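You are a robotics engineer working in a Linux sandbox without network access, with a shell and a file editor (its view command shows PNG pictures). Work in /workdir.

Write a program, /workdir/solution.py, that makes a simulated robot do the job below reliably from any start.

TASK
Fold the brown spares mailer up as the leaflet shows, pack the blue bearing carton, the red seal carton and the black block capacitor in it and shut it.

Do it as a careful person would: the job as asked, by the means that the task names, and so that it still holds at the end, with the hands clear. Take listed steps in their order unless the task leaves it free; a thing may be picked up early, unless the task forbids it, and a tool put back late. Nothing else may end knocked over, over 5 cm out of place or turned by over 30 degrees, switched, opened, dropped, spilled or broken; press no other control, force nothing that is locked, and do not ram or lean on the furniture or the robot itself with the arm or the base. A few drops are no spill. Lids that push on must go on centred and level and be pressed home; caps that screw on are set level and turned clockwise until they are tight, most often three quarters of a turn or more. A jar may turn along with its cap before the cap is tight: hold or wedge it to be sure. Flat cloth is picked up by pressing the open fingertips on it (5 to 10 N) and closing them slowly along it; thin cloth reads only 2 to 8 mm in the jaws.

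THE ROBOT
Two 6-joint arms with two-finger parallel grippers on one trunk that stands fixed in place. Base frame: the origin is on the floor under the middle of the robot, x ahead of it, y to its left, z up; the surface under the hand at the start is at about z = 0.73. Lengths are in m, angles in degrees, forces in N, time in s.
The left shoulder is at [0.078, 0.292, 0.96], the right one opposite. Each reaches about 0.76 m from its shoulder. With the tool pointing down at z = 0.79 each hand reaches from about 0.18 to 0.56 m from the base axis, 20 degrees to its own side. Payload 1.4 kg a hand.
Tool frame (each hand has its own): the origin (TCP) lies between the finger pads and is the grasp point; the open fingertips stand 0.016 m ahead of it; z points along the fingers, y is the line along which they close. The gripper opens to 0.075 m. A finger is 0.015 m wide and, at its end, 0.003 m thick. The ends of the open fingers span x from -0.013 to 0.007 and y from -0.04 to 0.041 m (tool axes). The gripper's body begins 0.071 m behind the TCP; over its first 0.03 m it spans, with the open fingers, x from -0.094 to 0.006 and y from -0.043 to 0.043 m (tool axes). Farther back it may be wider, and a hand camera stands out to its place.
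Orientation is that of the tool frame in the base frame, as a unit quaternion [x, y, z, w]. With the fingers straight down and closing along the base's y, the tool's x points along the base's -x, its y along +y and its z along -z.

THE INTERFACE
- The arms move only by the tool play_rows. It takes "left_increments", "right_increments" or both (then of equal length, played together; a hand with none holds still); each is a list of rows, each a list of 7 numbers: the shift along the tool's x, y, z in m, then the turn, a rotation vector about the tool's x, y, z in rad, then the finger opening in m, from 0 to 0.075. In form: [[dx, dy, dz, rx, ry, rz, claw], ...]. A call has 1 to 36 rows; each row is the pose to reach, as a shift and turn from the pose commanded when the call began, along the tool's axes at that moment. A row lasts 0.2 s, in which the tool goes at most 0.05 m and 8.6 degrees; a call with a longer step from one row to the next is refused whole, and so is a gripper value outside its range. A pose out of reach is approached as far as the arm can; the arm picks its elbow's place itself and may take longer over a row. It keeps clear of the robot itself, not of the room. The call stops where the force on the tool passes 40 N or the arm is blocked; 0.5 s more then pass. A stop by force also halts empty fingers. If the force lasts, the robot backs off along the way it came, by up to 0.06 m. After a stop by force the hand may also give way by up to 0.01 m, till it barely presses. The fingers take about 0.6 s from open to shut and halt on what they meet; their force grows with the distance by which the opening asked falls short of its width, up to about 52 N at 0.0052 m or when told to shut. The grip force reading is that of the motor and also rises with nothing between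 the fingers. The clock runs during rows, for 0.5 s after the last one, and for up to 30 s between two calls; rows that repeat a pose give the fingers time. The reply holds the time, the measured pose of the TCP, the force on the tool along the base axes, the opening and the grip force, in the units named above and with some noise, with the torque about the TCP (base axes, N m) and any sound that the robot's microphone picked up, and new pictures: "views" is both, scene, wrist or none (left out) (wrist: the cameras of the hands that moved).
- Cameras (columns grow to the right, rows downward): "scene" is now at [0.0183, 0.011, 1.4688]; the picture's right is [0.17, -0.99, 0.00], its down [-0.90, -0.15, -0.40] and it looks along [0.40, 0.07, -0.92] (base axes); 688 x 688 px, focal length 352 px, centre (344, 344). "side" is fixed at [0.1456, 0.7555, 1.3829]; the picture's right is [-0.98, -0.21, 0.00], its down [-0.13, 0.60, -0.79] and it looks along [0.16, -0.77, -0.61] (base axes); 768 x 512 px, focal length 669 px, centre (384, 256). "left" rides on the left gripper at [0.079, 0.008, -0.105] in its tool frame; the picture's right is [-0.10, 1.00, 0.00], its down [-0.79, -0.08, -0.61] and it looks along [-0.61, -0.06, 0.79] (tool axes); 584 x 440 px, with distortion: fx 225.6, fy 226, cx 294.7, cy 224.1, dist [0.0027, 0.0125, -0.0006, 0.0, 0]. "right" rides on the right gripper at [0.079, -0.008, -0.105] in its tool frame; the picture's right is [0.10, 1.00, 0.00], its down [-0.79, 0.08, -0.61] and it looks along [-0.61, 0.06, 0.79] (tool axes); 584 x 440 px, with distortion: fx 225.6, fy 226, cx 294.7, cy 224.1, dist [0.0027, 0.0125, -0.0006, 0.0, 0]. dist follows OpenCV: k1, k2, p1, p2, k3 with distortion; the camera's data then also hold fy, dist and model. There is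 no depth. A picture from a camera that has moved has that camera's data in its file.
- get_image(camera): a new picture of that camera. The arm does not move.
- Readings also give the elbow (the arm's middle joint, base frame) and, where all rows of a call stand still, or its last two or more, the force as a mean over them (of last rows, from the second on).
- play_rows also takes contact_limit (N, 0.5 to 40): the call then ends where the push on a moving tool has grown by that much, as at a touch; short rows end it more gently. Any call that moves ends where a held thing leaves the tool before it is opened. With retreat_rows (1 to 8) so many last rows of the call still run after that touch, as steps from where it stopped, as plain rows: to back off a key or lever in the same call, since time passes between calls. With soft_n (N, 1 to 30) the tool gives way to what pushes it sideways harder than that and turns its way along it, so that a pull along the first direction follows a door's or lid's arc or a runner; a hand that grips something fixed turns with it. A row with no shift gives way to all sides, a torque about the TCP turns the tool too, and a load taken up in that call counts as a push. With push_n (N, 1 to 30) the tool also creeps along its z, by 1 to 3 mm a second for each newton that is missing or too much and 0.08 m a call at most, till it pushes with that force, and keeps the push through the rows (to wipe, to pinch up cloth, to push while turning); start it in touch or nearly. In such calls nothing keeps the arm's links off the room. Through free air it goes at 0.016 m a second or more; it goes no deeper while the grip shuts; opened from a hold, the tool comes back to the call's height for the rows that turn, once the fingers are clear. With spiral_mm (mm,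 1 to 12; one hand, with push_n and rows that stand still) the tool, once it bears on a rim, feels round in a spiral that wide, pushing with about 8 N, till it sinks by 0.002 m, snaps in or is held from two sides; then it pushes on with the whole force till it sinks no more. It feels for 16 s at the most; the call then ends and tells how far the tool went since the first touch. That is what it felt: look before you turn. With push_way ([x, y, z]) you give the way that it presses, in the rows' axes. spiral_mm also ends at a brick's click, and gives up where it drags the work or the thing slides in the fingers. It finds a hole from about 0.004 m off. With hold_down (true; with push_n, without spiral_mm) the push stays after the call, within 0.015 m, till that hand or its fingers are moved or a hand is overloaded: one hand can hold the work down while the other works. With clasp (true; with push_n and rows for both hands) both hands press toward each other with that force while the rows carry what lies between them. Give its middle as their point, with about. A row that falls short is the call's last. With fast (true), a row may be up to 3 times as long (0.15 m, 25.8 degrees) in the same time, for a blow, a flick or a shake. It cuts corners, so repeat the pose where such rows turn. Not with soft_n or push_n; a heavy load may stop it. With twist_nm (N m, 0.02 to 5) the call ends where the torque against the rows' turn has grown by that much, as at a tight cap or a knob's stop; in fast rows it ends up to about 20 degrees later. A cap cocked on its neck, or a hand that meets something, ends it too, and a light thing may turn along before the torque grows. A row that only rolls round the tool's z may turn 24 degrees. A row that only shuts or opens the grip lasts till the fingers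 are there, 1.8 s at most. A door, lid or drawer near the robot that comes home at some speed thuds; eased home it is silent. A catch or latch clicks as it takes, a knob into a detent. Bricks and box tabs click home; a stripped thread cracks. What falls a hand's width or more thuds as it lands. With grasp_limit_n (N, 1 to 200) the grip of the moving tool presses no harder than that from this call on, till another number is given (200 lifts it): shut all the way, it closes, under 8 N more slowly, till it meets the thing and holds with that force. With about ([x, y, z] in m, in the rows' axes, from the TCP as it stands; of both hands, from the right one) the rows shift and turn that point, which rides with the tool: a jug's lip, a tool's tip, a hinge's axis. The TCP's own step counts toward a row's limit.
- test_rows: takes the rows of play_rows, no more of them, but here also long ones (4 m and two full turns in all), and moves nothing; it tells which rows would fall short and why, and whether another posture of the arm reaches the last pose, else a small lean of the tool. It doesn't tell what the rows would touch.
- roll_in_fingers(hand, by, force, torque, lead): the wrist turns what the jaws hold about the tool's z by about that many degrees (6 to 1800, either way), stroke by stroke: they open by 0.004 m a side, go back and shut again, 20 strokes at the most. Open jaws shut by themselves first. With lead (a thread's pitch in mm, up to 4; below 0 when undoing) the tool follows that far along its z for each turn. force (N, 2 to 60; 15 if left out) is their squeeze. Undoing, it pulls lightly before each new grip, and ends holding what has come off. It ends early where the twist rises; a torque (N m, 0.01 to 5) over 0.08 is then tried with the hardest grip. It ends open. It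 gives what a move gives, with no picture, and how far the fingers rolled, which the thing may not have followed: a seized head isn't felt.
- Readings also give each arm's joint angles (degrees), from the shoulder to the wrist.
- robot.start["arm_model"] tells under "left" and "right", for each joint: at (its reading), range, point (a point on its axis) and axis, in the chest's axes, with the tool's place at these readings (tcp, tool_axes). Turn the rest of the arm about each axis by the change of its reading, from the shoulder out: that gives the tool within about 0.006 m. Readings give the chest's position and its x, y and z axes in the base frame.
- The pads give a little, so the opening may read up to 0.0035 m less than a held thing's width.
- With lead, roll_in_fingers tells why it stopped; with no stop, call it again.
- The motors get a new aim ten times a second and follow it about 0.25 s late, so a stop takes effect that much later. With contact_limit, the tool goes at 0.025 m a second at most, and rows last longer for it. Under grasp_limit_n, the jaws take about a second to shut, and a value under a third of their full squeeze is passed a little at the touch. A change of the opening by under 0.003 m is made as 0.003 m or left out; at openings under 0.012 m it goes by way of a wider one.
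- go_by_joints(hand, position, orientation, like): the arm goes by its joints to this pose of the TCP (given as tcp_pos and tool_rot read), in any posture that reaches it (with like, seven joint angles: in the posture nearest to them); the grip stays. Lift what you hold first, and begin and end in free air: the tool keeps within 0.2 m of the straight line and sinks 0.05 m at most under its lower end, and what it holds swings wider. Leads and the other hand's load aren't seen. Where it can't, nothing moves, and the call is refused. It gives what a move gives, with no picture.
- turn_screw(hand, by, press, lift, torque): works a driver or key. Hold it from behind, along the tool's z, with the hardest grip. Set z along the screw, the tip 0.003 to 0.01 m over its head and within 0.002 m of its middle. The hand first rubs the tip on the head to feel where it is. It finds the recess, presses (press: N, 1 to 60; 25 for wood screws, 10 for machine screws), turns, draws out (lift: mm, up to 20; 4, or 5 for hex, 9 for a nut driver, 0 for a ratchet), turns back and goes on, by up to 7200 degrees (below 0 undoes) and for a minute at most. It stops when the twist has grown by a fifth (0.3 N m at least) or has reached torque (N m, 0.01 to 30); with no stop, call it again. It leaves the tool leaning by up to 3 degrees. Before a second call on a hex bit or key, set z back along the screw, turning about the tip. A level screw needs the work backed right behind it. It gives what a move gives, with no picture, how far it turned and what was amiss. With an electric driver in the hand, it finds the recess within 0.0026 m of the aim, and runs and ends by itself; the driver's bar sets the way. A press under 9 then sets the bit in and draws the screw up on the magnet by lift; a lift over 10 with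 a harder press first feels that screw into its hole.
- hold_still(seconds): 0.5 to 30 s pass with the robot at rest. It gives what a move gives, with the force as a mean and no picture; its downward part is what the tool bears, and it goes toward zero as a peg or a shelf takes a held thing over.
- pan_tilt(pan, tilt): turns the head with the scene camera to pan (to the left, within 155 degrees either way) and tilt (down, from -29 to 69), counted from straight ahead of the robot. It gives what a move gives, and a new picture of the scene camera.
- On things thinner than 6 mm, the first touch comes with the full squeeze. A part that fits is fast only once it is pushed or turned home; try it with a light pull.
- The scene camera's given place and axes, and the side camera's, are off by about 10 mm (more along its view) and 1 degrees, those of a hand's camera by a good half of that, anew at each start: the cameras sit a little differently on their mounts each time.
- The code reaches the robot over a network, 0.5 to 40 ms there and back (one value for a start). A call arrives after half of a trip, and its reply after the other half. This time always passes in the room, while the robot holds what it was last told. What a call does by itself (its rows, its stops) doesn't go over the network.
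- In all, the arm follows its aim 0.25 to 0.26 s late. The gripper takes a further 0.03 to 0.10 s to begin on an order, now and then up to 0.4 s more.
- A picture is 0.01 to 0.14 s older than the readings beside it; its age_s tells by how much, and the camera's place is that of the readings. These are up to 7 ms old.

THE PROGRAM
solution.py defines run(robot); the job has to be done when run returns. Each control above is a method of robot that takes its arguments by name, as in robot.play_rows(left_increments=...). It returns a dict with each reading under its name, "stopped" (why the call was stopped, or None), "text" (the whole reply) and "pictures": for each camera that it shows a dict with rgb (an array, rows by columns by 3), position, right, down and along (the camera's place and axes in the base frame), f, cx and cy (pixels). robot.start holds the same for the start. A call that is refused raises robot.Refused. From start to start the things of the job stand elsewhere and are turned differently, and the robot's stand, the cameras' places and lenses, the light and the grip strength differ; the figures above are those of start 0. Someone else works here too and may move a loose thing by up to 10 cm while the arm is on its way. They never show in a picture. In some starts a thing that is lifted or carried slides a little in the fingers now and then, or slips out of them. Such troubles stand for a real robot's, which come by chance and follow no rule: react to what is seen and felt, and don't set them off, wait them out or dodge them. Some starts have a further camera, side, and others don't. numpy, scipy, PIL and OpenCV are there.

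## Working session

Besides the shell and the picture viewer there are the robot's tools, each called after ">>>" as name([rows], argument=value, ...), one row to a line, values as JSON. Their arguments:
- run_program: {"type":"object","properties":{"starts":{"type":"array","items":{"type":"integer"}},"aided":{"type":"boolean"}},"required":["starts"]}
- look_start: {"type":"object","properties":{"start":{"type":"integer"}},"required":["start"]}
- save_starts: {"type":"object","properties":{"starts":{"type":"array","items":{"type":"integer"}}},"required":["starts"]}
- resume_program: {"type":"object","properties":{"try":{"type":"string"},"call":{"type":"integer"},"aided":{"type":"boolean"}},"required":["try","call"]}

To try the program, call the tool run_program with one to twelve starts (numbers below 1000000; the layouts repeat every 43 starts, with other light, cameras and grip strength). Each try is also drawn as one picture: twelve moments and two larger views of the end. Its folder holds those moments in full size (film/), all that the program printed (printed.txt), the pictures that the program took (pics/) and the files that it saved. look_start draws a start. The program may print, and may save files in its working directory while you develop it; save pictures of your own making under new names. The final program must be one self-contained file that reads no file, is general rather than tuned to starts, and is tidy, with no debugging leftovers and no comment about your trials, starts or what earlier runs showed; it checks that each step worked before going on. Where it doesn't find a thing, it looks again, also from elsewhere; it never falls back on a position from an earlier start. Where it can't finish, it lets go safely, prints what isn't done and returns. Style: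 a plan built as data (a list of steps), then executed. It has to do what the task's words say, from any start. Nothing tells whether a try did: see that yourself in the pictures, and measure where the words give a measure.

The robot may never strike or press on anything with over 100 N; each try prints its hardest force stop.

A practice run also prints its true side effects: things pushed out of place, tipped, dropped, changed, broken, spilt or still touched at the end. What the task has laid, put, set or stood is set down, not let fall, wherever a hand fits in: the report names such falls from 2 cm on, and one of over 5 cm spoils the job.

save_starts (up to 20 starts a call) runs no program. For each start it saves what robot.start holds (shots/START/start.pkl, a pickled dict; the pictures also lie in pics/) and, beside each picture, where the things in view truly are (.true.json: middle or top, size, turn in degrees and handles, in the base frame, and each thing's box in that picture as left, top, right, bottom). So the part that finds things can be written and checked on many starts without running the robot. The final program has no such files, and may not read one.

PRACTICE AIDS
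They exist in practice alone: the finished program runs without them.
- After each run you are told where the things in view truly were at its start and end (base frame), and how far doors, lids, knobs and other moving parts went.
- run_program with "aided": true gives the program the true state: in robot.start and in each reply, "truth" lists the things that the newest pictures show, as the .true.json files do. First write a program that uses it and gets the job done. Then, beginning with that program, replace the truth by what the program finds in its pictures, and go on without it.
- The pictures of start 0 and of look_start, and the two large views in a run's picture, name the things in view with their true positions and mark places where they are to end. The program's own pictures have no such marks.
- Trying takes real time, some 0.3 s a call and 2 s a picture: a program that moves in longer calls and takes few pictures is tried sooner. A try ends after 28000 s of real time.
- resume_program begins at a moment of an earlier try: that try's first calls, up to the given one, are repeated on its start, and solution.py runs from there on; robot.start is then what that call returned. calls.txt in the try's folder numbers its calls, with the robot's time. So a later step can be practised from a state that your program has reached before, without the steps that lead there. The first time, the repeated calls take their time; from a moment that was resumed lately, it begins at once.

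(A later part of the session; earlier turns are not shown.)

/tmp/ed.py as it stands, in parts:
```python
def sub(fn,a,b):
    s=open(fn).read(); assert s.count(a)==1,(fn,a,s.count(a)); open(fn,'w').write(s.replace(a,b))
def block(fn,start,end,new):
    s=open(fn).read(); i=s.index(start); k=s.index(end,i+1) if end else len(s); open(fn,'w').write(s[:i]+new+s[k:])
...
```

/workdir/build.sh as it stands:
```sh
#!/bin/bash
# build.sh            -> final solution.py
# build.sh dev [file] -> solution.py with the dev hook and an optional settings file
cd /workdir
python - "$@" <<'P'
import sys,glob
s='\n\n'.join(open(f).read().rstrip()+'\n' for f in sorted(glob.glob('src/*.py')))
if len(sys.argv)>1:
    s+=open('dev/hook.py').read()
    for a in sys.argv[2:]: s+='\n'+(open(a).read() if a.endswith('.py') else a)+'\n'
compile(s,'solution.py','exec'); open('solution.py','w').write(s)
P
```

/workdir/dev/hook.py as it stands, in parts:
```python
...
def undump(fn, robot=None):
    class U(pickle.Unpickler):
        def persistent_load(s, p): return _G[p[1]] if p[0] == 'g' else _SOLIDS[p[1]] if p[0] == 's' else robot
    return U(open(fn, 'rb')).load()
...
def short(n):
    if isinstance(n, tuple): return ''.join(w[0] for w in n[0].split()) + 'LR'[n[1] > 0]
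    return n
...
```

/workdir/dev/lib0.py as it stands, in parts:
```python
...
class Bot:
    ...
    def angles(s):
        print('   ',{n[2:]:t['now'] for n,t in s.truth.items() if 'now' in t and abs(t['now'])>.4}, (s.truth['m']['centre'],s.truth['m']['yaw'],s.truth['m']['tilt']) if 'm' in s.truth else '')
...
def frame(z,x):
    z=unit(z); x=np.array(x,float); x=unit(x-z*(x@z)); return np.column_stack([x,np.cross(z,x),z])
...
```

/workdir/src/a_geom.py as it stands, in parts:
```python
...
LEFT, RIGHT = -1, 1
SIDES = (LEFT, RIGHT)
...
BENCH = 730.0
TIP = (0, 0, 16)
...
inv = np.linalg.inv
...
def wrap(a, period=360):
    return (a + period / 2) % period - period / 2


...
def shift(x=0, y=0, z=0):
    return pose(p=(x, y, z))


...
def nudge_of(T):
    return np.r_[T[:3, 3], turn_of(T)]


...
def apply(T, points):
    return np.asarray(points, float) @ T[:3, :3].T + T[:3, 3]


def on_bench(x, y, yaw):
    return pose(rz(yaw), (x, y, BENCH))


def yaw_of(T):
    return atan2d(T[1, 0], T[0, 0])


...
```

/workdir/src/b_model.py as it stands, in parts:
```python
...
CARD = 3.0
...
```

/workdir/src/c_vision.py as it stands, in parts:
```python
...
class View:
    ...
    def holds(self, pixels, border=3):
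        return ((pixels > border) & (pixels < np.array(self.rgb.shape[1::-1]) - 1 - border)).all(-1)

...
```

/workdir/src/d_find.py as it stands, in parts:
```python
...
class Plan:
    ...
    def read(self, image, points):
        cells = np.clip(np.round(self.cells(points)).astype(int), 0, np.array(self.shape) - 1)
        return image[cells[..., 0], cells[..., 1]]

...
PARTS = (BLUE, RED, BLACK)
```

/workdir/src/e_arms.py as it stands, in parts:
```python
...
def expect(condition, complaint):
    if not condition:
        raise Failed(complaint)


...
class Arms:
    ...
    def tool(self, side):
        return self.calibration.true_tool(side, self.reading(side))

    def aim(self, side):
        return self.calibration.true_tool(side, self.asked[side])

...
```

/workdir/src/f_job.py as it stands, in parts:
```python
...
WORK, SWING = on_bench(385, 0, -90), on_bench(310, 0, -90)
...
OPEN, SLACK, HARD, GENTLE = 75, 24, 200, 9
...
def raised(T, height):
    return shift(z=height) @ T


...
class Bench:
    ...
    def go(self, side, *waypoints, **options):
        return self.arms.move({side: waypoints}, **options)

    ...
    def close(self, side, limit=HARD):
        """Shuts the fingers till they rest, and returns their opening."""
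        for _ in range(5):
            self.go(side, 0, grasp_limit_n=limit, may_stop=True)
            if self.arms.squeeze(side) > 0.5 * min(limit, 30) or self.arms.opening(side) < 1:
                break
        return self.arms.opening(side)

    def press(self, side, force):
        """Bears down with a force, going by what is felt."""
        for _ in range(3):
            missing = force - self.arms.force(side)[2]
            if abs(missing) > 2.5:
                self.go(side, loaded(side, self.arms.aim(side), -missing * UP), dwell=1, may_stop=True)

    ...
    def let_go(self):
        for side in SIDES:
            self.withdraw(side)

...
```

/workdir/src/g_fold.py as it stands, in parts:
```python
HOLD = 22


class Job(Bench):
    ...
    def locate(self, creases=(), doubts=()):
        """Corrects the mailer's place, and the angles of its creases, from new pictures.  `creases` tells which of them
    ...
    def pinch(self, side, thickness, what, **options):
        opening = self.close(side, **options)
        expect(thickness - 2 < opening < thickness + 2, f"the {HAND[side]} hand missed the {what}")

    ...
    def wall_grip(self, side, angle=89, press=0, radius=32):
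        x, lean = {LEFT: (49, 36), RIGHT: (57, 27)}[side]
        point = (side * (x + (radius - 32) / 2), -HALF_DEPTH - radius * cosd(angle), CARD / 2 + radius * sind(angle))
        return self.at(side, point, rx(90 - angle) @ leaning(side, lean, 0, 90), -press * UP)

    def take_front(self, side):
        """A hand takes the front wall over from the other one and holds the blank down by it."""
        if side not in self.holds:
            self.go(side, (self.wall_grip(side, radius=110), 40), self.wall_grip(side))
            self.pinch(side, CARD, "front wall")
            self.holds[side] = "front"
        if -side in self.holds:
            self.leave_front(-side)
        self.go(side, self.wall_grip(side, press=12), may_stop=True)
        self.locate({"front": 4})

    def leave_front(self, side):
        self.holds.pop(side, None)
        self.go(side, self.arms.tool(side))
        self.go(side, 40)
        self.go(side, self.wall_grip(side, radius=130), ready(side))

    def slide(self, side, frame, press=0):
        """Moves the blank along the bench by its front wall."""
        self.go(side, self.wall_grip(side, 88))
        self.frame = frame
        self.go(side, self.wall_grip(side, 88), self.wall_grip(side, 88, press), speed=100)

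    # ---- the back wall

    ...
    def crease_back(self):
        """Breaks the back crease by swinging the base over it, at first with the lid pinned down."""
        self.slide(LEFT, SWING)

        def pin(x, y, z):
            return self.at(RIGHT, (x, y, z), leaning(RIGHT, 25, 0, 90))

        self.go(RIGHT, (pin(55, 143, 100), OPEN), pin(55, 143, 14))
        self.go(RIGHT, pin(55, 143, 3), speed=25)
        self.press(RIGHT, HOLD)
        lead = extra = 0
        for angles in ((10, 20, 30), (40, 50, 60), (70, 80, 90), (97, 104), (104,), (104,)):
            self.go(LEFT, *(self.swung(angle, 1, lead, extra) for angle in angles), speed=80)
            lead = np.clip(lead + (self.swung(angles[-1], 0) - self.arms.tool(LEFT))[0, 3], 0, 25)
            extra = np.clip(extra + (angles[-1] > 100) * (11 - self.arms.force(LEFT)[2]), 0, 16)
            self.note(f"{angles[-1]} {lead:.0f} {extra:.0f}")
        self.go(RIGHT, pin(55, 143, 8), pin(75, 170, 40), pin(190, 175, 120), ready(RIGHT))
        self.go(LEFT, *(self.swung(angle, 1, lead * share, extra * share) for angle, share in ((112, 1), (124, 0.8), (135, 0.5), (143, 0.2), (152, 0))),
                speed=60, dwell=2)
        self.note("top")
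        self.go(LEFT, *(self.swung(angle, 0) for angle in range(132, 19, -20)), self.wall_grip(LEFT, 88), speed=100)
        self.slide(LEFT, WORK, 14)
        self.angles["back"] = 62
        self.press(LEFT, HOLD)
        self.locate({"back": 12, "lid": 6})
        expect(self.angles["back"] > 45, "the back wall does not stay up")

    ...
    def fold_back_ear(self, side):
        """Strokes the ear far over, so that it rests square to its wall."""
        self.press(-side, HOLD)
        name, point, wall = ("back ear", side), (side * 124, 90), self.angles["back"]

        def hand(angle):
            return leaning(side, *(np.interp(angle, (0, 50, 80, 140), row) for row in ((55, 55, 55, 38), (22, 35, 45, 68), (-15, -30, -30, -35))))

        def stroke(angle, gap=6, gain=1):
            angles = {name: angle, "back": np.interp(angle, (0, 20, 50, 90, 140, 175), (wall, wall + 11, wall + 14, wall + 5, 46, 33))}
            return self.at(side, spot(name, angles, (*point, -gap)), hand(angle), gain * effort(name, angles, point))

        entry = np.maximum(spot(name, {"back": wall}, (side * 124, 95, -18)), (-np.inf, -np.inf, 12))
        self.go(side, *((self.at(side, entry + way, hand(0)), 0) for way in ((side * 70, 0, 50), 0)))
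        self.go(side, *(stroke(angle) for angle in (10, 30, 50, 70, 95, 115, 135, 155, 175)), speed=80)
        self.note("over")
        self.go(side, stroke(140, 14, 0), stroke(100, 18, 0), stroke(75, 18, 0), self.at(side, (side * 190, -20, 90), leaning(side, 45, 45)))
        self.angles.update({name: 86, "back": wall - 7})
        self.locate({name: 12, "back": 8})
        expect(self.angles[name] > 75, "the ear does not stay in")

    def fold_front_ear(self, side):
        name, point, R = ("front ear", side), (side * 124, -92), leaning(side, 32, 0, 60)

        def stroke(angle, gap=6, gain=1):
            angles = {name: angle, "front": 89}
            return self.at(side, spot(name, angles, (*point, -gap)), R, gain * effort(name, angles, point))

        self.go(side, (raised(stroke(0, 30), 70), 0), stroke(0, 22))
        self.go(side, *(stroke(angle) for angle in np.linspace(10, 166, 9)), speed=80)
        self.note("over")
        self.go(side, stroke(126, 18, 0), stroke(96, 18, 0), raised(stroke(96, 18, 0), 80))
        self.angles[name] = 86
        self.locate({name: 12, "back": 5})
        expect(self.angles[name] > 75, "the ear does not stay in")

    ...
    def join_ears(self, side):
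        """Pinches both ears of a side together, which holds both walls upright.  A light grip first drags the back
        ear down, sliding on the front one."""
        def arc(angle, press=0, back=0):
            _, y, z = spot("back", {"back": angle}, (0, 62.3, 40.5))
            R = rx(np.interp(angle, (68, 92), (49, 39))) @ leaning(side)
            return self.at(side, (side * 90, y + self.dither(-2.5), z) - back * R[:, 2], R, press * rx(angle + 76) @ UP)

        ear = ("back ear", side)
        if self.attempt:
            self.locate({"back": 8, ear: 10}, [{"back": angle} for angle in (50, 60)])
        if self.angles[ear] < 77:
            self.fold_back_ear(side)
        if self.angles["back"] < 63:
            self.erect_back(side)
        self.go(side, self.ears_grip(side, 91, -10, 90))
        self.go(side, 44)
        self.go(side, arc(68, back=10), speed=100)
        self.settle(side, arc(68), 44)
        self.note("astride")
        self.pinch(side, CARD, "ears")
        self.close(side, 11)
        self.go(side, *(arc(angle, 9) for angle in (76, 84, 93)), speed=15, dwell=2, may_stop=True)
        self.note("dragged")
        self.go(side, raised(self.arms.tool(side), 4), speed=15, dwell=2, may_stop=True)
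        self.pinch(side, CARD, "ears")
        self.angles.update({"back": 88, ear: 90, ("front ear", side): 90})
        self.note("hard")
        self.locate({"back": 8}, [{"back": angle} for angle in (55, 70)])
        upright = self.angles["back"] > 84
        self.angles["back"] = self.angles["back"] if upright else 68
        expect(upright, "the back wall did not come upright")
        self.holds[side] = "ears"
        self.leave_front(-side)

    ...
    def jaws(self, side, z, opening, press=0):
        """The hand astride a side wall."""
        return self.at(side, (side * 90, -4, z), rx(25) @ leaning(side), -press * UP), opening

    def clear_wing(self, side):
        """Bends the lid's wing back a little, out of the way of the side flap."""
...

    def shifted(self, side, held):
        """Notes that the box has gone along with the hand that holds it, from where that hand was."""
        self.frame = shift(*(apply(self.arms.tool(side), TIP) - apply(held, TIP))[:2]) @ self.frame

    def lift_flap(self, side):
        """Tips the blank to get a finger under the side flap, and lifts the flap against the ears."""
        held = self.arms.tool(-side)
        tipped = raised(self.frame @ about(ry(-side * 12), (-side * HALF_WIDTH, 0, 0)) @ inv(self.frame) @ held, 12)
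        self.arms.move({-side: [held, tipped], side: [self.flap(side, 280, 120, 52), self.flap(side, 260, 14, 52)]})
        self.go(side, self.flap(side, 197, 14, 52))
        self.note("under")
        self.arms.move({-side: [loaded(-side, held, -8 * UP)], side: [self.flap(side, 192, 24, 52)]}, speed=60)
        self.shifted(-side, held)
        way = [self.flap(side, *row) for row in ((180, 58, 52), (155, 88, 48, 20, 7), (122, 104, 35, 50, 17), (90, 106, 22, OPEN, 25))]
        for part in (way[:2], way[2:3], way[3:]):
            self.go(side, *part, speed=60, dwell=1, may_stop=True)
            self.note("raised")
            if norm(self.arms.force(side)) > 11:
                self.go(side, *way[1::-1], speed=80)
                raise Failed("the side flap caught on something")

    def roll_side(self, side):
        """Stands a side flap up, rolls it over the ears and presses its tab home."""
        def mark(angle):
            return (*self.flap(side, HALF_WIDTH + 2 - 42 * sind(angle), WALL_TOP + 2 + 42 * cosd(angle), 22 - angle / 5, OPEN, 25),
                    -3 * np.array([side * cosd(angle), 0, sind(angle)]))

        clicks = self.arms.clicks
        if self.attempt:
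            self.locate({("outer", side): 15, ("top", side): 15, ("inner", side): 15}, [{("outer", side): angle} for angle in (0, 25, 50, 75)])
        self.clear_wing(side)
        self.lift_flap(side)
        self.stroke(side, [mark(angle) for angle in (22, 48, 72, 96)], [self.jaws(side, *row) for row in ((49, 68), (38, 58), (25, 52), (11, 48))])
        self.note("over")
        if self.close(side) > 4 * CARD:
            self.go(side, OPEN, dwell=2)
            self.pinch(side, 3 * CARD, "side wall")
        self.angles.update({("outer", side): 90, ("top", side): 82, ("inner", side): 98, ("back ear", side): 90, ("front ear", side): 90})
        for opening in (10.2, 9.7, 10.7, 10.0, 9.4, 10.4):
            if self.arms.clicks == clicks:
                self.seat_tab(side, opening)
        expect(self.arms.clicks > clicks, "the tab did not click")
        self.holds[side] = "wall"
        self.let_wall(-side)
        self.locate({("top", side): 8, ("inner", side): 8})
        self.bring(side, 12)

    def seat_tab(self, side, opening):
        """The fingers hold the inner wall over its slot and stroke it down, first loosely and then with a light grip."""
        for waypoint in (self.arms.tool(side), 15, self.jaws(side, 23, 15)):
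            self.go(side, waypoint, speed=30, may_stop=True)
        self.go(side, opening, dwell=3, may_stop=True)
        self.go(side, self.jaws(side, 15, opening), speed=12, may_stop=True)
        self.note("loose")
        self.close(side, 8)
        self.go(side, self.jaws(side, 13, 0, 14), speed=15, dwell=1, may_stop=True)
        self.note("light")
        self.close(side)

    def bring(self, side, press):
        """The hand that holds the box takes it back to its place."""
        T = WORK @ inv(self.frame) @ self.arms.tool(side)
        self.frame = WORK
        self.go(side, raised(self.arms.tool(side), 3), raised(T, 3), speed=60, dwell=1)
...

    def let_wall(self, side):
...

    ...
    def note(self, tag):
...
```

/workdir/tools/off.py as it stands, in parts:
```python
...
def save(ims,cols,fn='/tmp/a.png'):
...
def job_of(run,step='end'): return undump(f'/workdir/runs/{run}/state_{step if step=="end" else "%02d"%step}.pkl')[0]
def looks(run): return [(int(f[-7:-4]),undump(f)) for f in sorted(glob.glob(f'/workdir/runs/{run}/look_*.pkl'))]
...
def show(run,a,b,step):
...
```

```bash
cd /workdir; cp -r src /tmp/src_bak_113; python - <<'P'
exec(open('/workdir/tools/ed.py').read())
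block(G,'    def take_front(self, side):','    def leave_front(','''    def take_front(self, side):
        """A hand takes the front wall, from the other one or as it has sprung back, and holds the blank down by it."""
        if not self.holds:
            self.angles.update({"front": 50, "back": min(self.angles["back"], 68)})
            self.locate({"front": 10, "back": 10, **dict.fromkeys(SIDE_FLAPS, 10)})
        if side not in self.holds:
            angle, opening = (89, 40) if self.holds else (70, OPEN)
            self.go(side, (self.wall_grip(side, angle, radius=110), opening), self.wall_grip(side, angle))
            self.pinch(side, CARD, "front wall")
            self.holds[side], self.angles["front"] = "front", 89
        if -side in self.holds:
            self.leave_front(-side)
        else:
            self.slide(side, WORK)
        self.go(side, self.wall_grip(side, press=12), may_stop=True)
        self.locate({"front": 4})

    def keep_front(self, side):
        """Makes sure that a hand still has the front wall."""
        if side not in self.holds or self.arms.opening(side) < 0.8:
            self.let_go()
            self.take_front(side)

''')
sub(G,'HOLD = 22\n','HOLD = 22\nSIDE_FLAPS = list(product(("outer", "top", "inner"), SIDES))\n')
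sub(G,'''        self.slide(LEFT, SWING)
''','''        self.keep_front(LEFT)
        self.slide(LEFT, SWING)
''')
sub(G,'''        self.press(-side, HOLD)
        name, point, wall''','''        self.keep_front(-side)
        self.press(-side, HOLD)
        name, point, wall''')
sub(G,'''        self.go(side, (raised(stroke(0, 30), 70), 0), stroke(0, 22))''','''        self.keep_front(-side)
        self.go(side, (raised(stroke(0, 30), 70), 0), stroke(0, 22))''')
sub(G,'''        ear = ("back ear", side)
''','''        ear = ("back ear", side)
        self.keep_front(-side)
''')
block(G,'        self.go(side, *(arc(angle, 9) for angle in (76, 84, 93))','        self.angles.update({"back": 88','''        self.go(side, *(arc(angle, 9) for angle in (76, 84, 88)), speed=15, dwell=2, may_stop=True)
        for _ in range(5):
            high = apply(self.arms.tool(side), TIP)[2] - BENCH - 8.5
            self.note(f"dragged {high:.1f}")
            if high > 0.7:
                self.go(side, raised(self.arms.aim(side), -min(high, 3)), speed=15, dwell=2, may_stop=True)
        self.pinch(side, CARD, "ears")
        self.go(side, raised(self.arms.tool(side), 2), speed=15, dwell=1, may_stop=True)
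''')
sub(G,'''        self.shifted(-side, held)
''','''        moved = apply(self.arms.tool(-side), TIP) - apply(held, TIP)
        expect(moved[2] < 3.5 and self.arms.opening(-side) > 0.8, "the box slipped in the fingers")
        self.frame, self.angles["outer", side] = shift(*moved[:2]) @ self.frame, 45
''')
block(G,'    def shifted(self','    def lift_flap(','')
block(G,'''        if self.attempt:
            self.locate({("outer", side): 15''','        self.clear_wing(side)','''        if self.attempt:
            self.hold_anew(-side)
''')
sub(G,'''        self.note("over")
        if self.close(side) > 4 * CARD:
            self.go(side, OPEN, dwell=2)
            self.pinch(side, 3 * CARD, "side wall")
        self.angles.update({("outer", side): 90, ("top", side): 82, ("inner", side): 98, ("back ear", side): 90, ("front ear", side): 90})
''','''        self.note("over")
        self.angles.update({("top", side): 50, ("inner", side): 50})
        if self.close(side) > 4 * CARD:
            self.go(side, OPEN, dwell=2)
        self.pinch(side, 3 * CARD, "side wall")
''')
sub(G,'''        self.holds[side] = "wall"
        self.let_wall(-side)''','''        self.angles.update({("outer", side): 90, ("top", side): 82, ("inner", side): 98, ("back ear", side): 90, ("front ear", side): 90})
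        self.holds[side] = "wall"
        self.let_wall(-side)''')
sub(G,'''    def seat_tab(self''','''    def hold_anew(self, side):
        """Lets the box go and takes it again: by a side wall that is finished, or else by the ears."""
        self.let_go()
        if self.angles["outer", side] < 80:
            return self.join_ears(side)
        self.locate(dict.fromkeys(SIDE_FLAPS, 10))
        self.go(side, self.jaws(side, 100, 40), self.jaws(side, 15, 40))
        self.pinch(side, 3 * CARD, "side wall")
        self.holds[side] = "wall"
        self.bring(side, 12)

    def seat_tab(self''')
P
cat tools/ed.py; ./build.sh dev "NOTES=lambda i: i==15" "STOP=18"
```

```text
def sub(fn,a,b):
    s=open(fn).read(); assert s.count(a)==1,(fn,a,s.count(a)); open(fn,'w').write(s.replace(a,b))
def block(fn,start,end,new):
    s=open(fn).read(); i=s.index(start); k=s.index(end,i+1) if end else len(s); open(fn,'w').write(s[:i]+new+s[k:])
A,B,C,D,E,F,G,H=['/workdir/src/'+n+'.py' for n in ('a_geom','b_model','c_vision','d_find','e_arms','f_job','g_fold','h_plan')]
K='/workdir/dev/hook.py'
```

>>> resume_program(try="109_start99", call=211, aided=true)

```text
start 99: the program ran to its end; ended at 445 s after 143 calls; force stops 0; side effects: pk mailer left side is still touched; pk mailer left inner is still touched; picture: runs/114_start99/film.png
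truly, at the start (base frame, m): brown spares mailer middle [0.37, 0.033, 0.731], turned -99.0 degrees; blue bearing carton middle [0.542, 0.305, 0.738], turned -162.0 degrees; brown spares mailer inside top [0.374, 0.032, 0.733], turned -99.0 degrees; red seal carton middle [0.301, 0.429, 0.74], turned 136.0 degrees; black block capacitor middle [0.464, -0.184, 0.739], turned 17.0 degrees; brown spares mailer left front ear middle [0.308, 0.157, 0.731], turned to -0.0 degrees (shut 90.0, open 0.0); brown spares mailer left inner wall middle [0.401, 0.224, 0.731], turned to -0.0 degrees (shut 90.0, open 0.0); brown spares mailer left wall top middle [0.396, 0.19, 0.731], turned to -0.0 degrees (shut 90.0, open 0.0); brown spares mailer left outer wall middle [0.39, 0.156, 0.731], turned to -0.0 degrees (shut 90.0, open 0.0); brown spares mailer left back ear middle [0.468, 0.13, 0.731], turned to 0.0 degrees (shut 90.0, open 0.0); brown spares mailer front wall middle [0.288, 0.046, 0.731], turned to 0.0 degrees (shut 90.0, open 0.0); brown spares mailer right inner wall middle [0.338, -0.159, 0.731], turned to -0.0 degrees (shut 90.0, open 0.0); brown spares mailer right wall top middle [0.343, -0.125, 0.731], turned to -0.0 degrees (shut 90.0, open 0.0); brown spares mailer back wall middle [0.452, 0.019, 0.731], turned to -0.0 degrees (shut 90.0, open 0.0); brown spares mailer left lid wing middle [0.549, 0.109, 0.731], turned to 0.0 degrees (shut 90.0, open 0.0); brown spares mailer right outer wall middle [0.349, -0.091, 0.731], turned to -0.0 degrees (shut 90.0, open 0.0)
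truly, at the end (base frame, m): brown spares mailer middle [0.377, 0.002, 0.731], turned -90.0 degrees; blue bearing carton middle [0.542, 0.305, 0.738], turned -162.0 degrees; brown spares mailer inside top [0.381, 0.002, 0.733], turned -90.0 degrees; black block capacitor middle [0.485, -0.222, 0.739], turned 11.0 degrees; brown spares mailer left outer wall middle [0.377, 0.095, 0.763], turned to 90.3 degrees (shut 90.0, open 0.0); brown spares mailer left inner wall middle [0.377, 0.088, 0.765], turned to 99.7 degrees (shut 90.0, open 0.0); brown spares mailer left front ear middle [0.347, 0.091, 0.762], turned to 89.8 degrees (shut 90.0, open 0.0); brown spares mailer left wall top middle [0.377, 0.091, 0.795], turned to 80.7 degrees (shut 90.0, open 0.0); brown spares mailer left back ear middle [0.407, 0.092, 0.762], turned to 89.8 degrees (shut 90.0, open 0.0); brown spares mailer front wall middle [0.325, 0.001, 0.763], turned to 88.9 degrees (shut 90.0, open 0.0); brown spares mailer left lid wing middle [0.433, 0.107, 0.844], turned to -1.4 degrees (shut 90.0, open 0.0); brown spares mailer back wall middle [0.43, 0.002, 0.763], turned to 88.4 degrees (shut 90.0, open 0.0); brown spares mailer lid middle [0.433, 0.002, 0.844], turned to -1.4 degrees (shut 90.0, open 0.0); brown spares mailer right inner wall middle [0.378, -0.085, 0.765], turned to 100.0 degrees (shut 90.0, open 0.0); brown spares mailer right wall top middle [0.378, -0.089, 0.795], turned to 79.3 degrees (shut 90.0, open 0.0); brown spares mailer right outer wall middle [0.378, -0.092, 0.763], turned to 89.6 degrees (shut 90.0, open 0.0)
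truly, parts that move: brown spares mailer left front ear turns from 90 (shut) to 0 (open) degrees: -0 at the start, -0 to 92.7 on the way, 89.8 at the end; brown spares mailer left inner wall turns from 90 (shut) to 0 (open) degrees: -0 at the start, -0 to 111.1 on the way, 99.7 at the end; brown spares mailer left wall top turns from 90 (shut) to 0 (open) degrees: -0 at the start, -0 to 98.1 on the way, 80.7 at the end; brown spares mailer left outer wall turns from 90 (shut) to 0 (open) degrees: -0 at the start, -0 to 90.4 on the way, 90.3 at the end; brown spares mailer left back ear turns from 90 (shut) to 0 (open) degrees: 0 at the start, 0 to 170.6 on the way, 89.8 at the end; brown spares mailer front wall turns from 90 (shut) to 0 (open) degrees: 0 at the start, 0 to 89.4 on the way, 88.9 at the end; brown spares mailer right inner wall turns from 90 (shut) to 0 (open) degrees: -0 at the start, -0 to 110.9 on the way, 100 at the end; brown spares mailer right wall top turns from 90 (shut) to 0 (open) degrees: -0 at the start, -0 to 98.4 on the way, 79.3 at the end
resume 111_start99/state_16.pkl 16
16 [211-217] FAIL 383,-8,-89/429,-23,-62,t4 front87/50 back89/84 beL90/65 feR78/87 oR-3/8 :: roll the right side wall: the box slipped in the fingers
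   [300] STOP row 1 (right hand): the held thing left the tool; the command
   [301] STOP ght hand): the held thing left the tool; the commanded pose i
   [306] heard click
16 [221] roll the right side : 381,-0,-89/376,1,-89 wR2/-5 tR71/80 iR88/101
   [339] heard click
17 [318] roll the left side w: 383,0,-90/377,2,-90 tR74/79 iR89/100
```

```bash
cd /workdir; python - <<'P'
exec(open('/workdir/tools/off.py').read())
for s in (116,118,114):
    run=f'109_start{s}'
    a=undump(f'runs/{run}/state_28.pkl')[1]; print(s,a)
    j=job_of(run,28); print({short(k):round(v) for k,v in j.angles.items() if short(k) in ('lid','tuck','wL','wR','back')}, np.round(j.frame[:2,3]), round(yaw_of(j.frame),1))
    d=[d for n,d in looks(run) if n<=a][-1]; t=d['truth']; print({k[2:]:v['now'] for k,v in t.items() if k[2:] in ('lid','tuck flap','left lid wing','right lid wing','back wall','front wall')})
    Ft=j.gauge@on_bench(t['m']['centre'][0]*1e3,t['m']['centre'][1]*1e3,t['m']['yaw']); print('err',np.round(nudge_of(inv(j.frame)@Ft)[[0,1,5]],1))
    show(run,a,a+8,28)
P
cat > dev/x.py <<'P'
NOTECAMS=('scene','left','right')
P
./build.sh dev "NOTES=lambda i: True" "RETRY=lambda i:False" dev/x.py
```

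```text
116 442
{'back': 91, 'lid': 15, 'tuck': 90, 'wL': 98, 'wR': 102} [382.  -6.] -91.7
{'left lid wing': 99.3, 'right lid wing': 103.5}
err [-2.  -0.9  0. ]
443 l[-18,19,153] o55.4 g1 F[1,0,2] 
444 l[-18,-22,79] o40.0 g4 F[0,-1,4] 
445 l[-14,-47,72] o74.8 g0 F[-1,-1,18] 
446 l[-17,-50,69] o74.9 g0 F[-1,0,24] 
447 l[-273,-120,198] o74.8 g0 F[0,0,0] 
118 404
{'back': 92, 'lid': 13, 'tuck': 85, 'wL': 100, 'wR': 102} [386.  -4.] -90.8
{'right lid wing': 103.5, 'left lid wing': 99.1}
err [ 0.9 -2.1 -0.1]
405 l[-16,20,157] o60.2 g0 F[2,1,0] 
406 l[-17,-22,78] o41.0 g7 F[1,-1,5] 
407 l[-13,-54,65] o74.9 g0 F[-1,3,4] 
408 l[-15,-55,63] o74.9 g0 F[1,1,13] 
409 l[-272,-118,201] o74.9 g0 F[0,0,0] 
114 437
{'back': 91, 'lid': 14, 'tuck': 82, 'wL': 99, 'wR': 102} [387.  -3.] -90.5
{'left lid wing': 98.7, 'right lid wing': 103.5, 'tuck flap': 80.7}
err [ 0.4 -3.   0.1]
438 l[-15,23,158] o60.2 g1 F[-1,-1,1] 
439 l[-18,-22,80] o40.3 g3 F[0,0,4] 
440 l[-15,-56,66] o74.9 g0 F[0,2,4] 
441 l[-16,-58,63] o74.9 g0 F[0,2,11] 
442 l[-270,-120,199] o74.9 g0 F[0,0,0] 
```

>>> resume_program(try="109_start116", call=442, aided=true)

```text
start 116: the program ran to its end; ended at 619 s after 23 calls; force stops 1, the hardest at 40 N; side effects: none; picture: runs/115_start116/film.png
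truly, at the start (base frame, m): brown spares mailer middle [0.448, 0.095, 0.731], turned -42.0 degrees; blue bearing carton middle [0.588, 0.451, 0.738], turned -142.0 degrees; brown spares mailer inside top [0.451, 0.098, 0.733], turned -42.0 degrees; red seal carton middle [0.319, 0.472, 0.74], turned 104.0 degrees; black block capacitor middle [0.579, -0.158, 0.739], turned 131.0 degrees; brown spares mailer left inner wall middle [0.305, 0.225, 0.731], turned to -0.0 degrees (shut 90.0, open 0.0); brown spares mailer left wall top middle [0.33, 0.202, 0.731], turned to -0.0 degrees (shut 90.0, open 0.0); brown spares mailer front wall middle [0.392, 0.034, 0.731], turned to 0.0 degrees (shut 90.0, open 0.0); brown spares mailer left front ear middle [0.31, 0.11, 0.731], turned to -0.0 degrees (shut 90.0, open 0.0); brown spares mailer left outer wall middle [0.355, 0.179, 0.731], turned to -0.0 degrees (shut 90.0, open 0.0); brown spares mailer left back ear middle [0.42, 0.231, 0.731], turned to 0.0 degrees (shut 90.0, open 0.0); brown spares mailer right front ear middle [0.476, -0.041, 0.731], turned to -0.0 degrees (shut 90.0, open 0.0); brown spares mailer left lid wing middle [0.481, 0.287, 0.731], turned to 0.0 degrees (shut 90.0, open 0.0); brown spares mailer back wall middle [0.504, 0.156, 0.731], turned to -0.0 degrees (shut 90.0, open 0.0); brown spares mailer right outer wall middle [0.54, 0.011, 0.731], turned to -0.0 degrees (shut 90.0, open 0.0); brown spares mailer right wall top middle [0.566, -0.013, 0.731], turned to -0.0 degrees (shut 90.0, open 0.0)
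truly, at the end (base frame, m): brown spares mailer middle [0.384, -0.005, 0.731], turned -90.0 degrees; blue bearing carton middle [0.383, 0.037, 0.741], turned -180.0 degrees; brown spares mailer inside top [0.388, -0.005, 0.733], turned -90.0 degrees; red seal carton middle [0.379, -0.01, 0.743], turned 1.0 degrees; black block capacitor middle [0.38, -0.057, 0.742], turned -178.0 degrees; brown spares mailer right lid wing middle [0.383, -0.082, 0.814], turned to 103.3 degrees (shut 90.0, open 0.0); brown spares mailer right wall top middle [0.384, -0.095, 0.795], turned to 80.5 degrees (shut 90.0, open 0.0); brown spares mailer left lid wing middle [0.382, 0.073, 0.813], turned to 99.1 degrees (shut 90.0, open 0.0); brown spares mailer left wall top middle [0.383, 0.085, 0.795], turned to 80.8 degrees (shut 90.0, open 0.0); brown spares mailer right front ear middle [0.355, -0.095, 0.762], turned to 89.5 degrees (shut 90.0, open 0.0); brown spares mailer left front ear middle [0.354, 0.085, 0.762], turned to 89.5 degrees (shut 90.0, open 0.0); brown spares mailer right outer wall middle [0.384, -0.099, 0.763], turned to 89.6 degrees (shut 90.0, open 0.0); brown spares mailer right inner wall middle [0.384, -0.092, 0.765], turned to 98.7 degrees (shut 90.0, open 0.0); brown spares mailer left outer wall middle [0.383, 0.088, 0.763], turned to 89.6 degrees (shut 90.0, open 0.0); brown spares mailer left inner wall middle [0.383, 0.081, 0.765], turned to 98.5 degrees (shut 90.0, open 0.0); brown spares mailer right back ear middle [0.413, -0.095, 0.761], turned to 89.5 degrees (shut 90.0, open 0.0)
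truly, parts that move: brown spares mailer left inner wall turns from 90 (shut) to 0 (open) degrees: -0 at the start, -0 to 111.2 on the way, 98.5 at the end; brown spares mailer left wall top turns from 90 (shut) to 0 (open) degrees: -0 at the start, -0.1 to 98.8 on the way, 80.8 at the end; brown spares mailer front wall turns from 90 (shut) to 0 (open) degrees: 0 at the start, -24.9 to 89.5 on the way, 89.5 at the end; brown spares mailer left front ear turns from 90 (shut) to 0 (open) degrees: -0 at the start, -0 to 172 on the way, 89.5 at the end; brown spares mailer left outer wall turns from 90 (shut) to 0 (open) degrees: -0 at the start, -3.7 to 90 on the way, 89.6 at the end; brown spares mailer left back ear turns from 90 (shut) to 0 (open) degrees: 0 at the start, -0.1 to 168.8 on the way, 89.5 at the end; brown spares mailer right front ear turns from 90 (shut) to 0 (open) degrees: -0 at the start, -0 to 171.9 on the way, 89.5 at the end; brown spares mailer left lid wing turns from 90 (shut) to 0 (open) degrees: 0 at the start, -1.2 to 172 on the way, 99.1 at the end
resume 109_start116/state_28.pkl 28
   [444] STOP row 11 (left hand): the held thing left the tool; the command
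   [450] entering: lid71 tuck113  l38.4[1,-1,3] r45.4[0,1,1]
   [454] down: lid78 tuck100  l75.0[0,-1,20] r45.4[0,0,0]
28 [442-462] FAIL 377,-5,-90/384,-5,-90 lid44 iL93/98 iR91/99 :: the lid does not stay shut
```

```bash
cd /workdir; python - <<'P'
exec(open('/workdir/tools/off.py').read())
ims=[]
fs=sorted(glob.glob('runs/115_start116/pics/*.png')); print([f.split('/')[-1] for f in fs])
for f in fs[:6]:
    im=cv2.imread(f)[...,::-1]
    if 'scene' in f: im=cv2.resize(im[260:407,247:442],None,fx=3,fy=3,interpolation=cv2.INTER_CUBIC)
    ims.append(((im/255.)**.6*255).astype('uint8'))
save(ims,3)
P
```

```text
['490_right.png', '496_scene.png', '497_left.png', '498_right.png', '500_scene.png', '501_left.png', '502_right.png', '505_scene.png', '506_left.png', '507_right.png', '508_scene.png', '509_left.png', '510_right.png', '511_scene.png', '512_left.png', '513_right.png']
```

View /tmp/a.png

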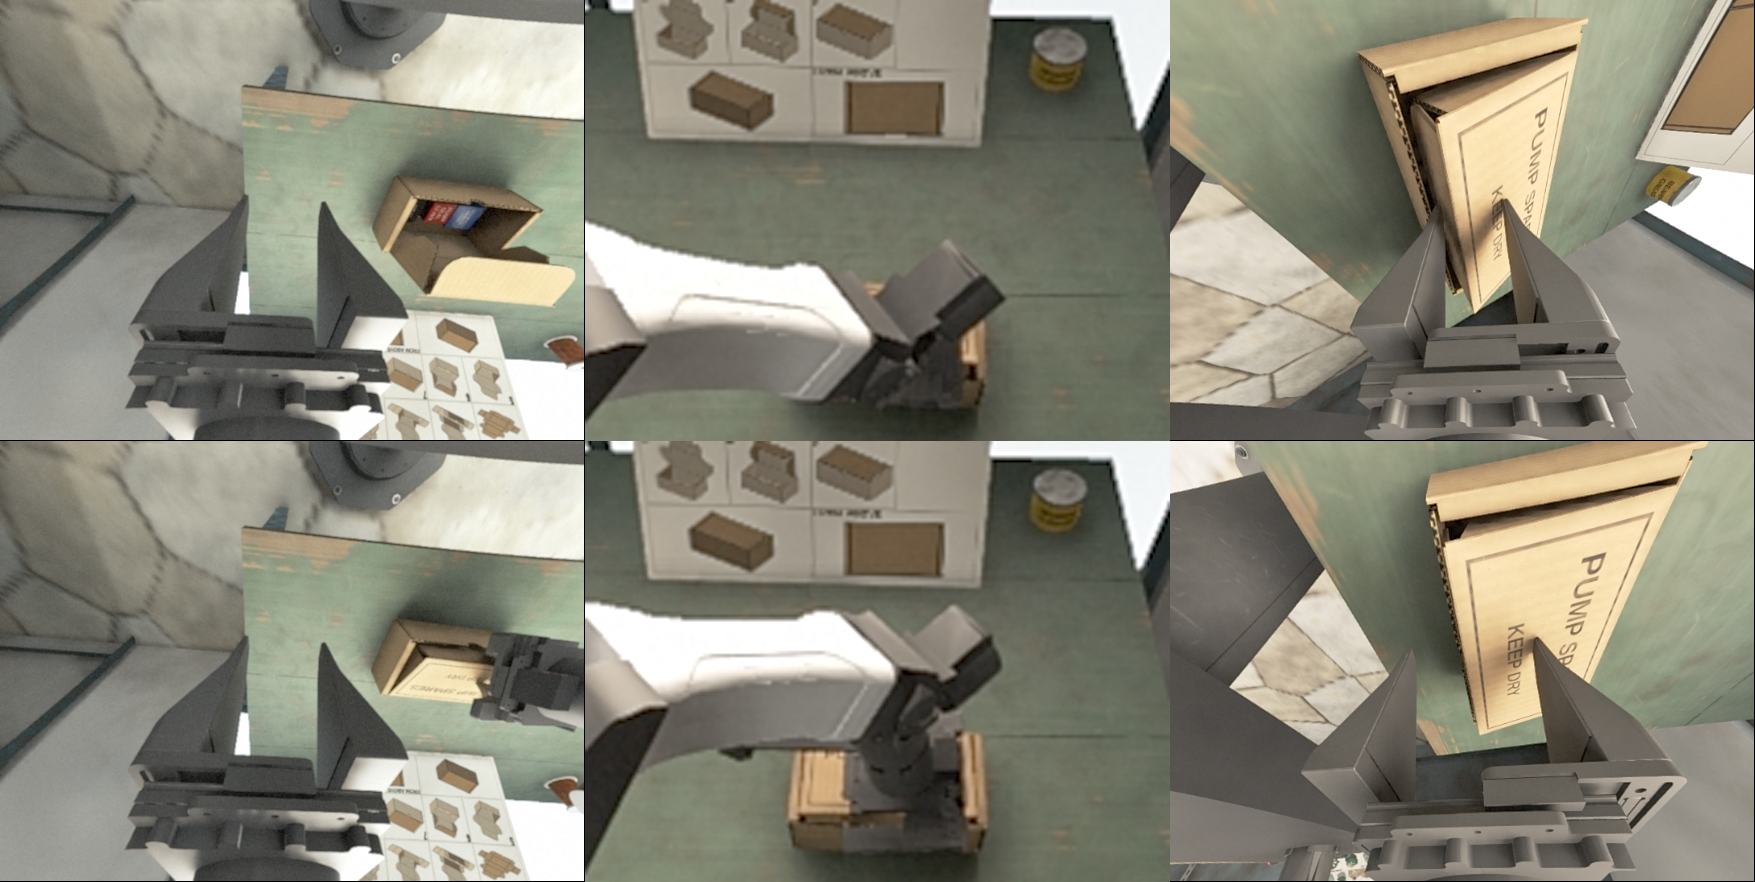

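```bash
cd /workdir; sed -n '/^class Part/,$p' src/d_find.py | grep -v '^$' | head -90 | grep -n "PARTS\|Part(\|def __init__\|self.size\|slots" ; sed -n '/^PARTS/,$p' src/d_find.py; python - <<'P'
exec(open('/workdir/tools/off.py').read())
for run in sorted(glob.glob('runs/109_*')+glob.glob('runs/096_*')+glob.glob('runs/095_*')+glob.glob('runs/094_*')):
    run=run[5:]
    try: a=undump(f'runs/{run}/state_28.pkl')[1]; b=undump(f'runs/{run}/state_22.pkl')[1]
    except Exception: continue
    out={}
    for n,d in looks(run):
        if b<=n<=a and 'm' in d['truth']:
            t=d['truth']; F=on_bench(t['m']['centre'][0]*1e3,t['m']['centre'][1]*1e3,t['m']['yaw'])
            for p in PARTS:
                if p.name in t:
                    c=apply(inv(F),np.array(t[p.name]['centre'])*1e3); out[p.name[:3]]=f"{c[0]:.0f},{c[1]:.0f},{c[2]:.0f}/{wrap(t[p.name]['yaw']-t['m']['yaw'],90):.0f}"
    print(run,out)
P
```

```text
4:    def __init__(self, name, side, size, slots, lean, likeness):
5:        self.name, self.side, self.size, self.slots, self.lean, self.likeness = name, side, size, slots, lean, likeness
16:        return plan.best(like, ground, shown, lambda yaw: [shadow(self.solid, around @ pose(rz(yaw)), view, self.size[2]) - around[:2, 3]],
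22:        plan = Plan((x - half, x + half), (y - half, y + half), step, self.size[2])
32:        plan = whole_bench(4, self.size[2] / 2)
47:BLUE = Part("blue bearing carton", LEFT, (44, 44, 17), (-42, -42), 7, blueness)
48:RED = Part("red seal carton", LEFT, (38, 38, 20), (8, 8), 0, redness)
49:BLACK = Part("black block capacitor", RIGHT, (32, 48, 19), (53, 45), -10, greyness)
50:PARTS = (BLUE, RED, BLACK)
PARTS = (BLUE, RED, BLACK)
094_start35 {'blu': '-43,0,11/0', 'red': '2,-1,13/-6', 'bla': '51,-0,12/-1'}
094_start4 {'blu': '-44,2,11/-1', 'red': '4,-3,13/-2', 'bla': '51,0,12/0'}
094_start42 {'blu': '-45,2,11/0', 'red': '3,0,13/-2', 'bla': '49,-0,12/0'}
094_start58 {'blu': '-44,-1,11/-2', 'red': '5,3,13/-3', 'bla': '52,3,12/-2'}
094_start82 {'blu': '-44,-1,11/-1', 'red': '4,-2,13/-2', 'bla': '51,-3,12/-1'}
096_start100 {'blu': '-45,-5,11/-3', 'red': '6,-3,13/-2', 'bla': '53,4,12/1'}
096_start103 {'blu': '-45,-3,11/-1', 'red': '1,-4,13/-4', 'bla': '50,1,12/0'}
096_start105 {'blu': '-41,-3,11/0', 'red': '2,2,13/-6', 'bla': '49,-3,12/1'}
096_start89 {'blu': '-45,-3,11/1', 'red': '4,0,13/-3', 'bla': '51,-2,12/0'}
096_start92 {'blu': '-42,2,11/0', 'red': '4,1,13/-4', 'bla': '51,-5,12/0'}
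096_start93 {'blu': '-46,-4,11/-1', 'red': '2,1,13/-6', 'bla': '48,1,12/0'}
096_start95 {'blu': '-43,-3,11/-1', 'red': '2,-7,13/-2', 'bla': '49,-4,12/-2'}
096_start96 {'blu': '-45,-3,11/0', 'red': '3,-0,13/-2', 'bla': '52,-4,12/0'}
109_start109 {'blu': '-42,-1,11/0', 'red': '3,-1,13/-3', 'bla': '52,-3,12/0'}
109_start111 {'blu': '-42,-2,11/1', 'red': '3,-0,13/-4', 'bla': '51,2,12/1'}
109_start113 {'blu': '-45,-4,11/-2', 'red': '2,-2,13/-4', 'bla': '51,3,12/1'}
109_start114 {'blu': '-44,-5,11/-1', 'red': '2,-3,13/-6', 'bla': '49,-3,12/0'}
109_start116 {'blu': '-41,-1,11/1', 'red': '5,-6,13/0', 'bla': '53,-5,12/1'}
109_start117 {'blu': '-43,-6,11/2', 'red': '2,-5,13/-1', 'bla': '50,-0,12/0'}
109_start118 {'blu': '-43,-3,11/0', 'red': '2,0,13/-3', 'bla': '50,3,12/1'}
```

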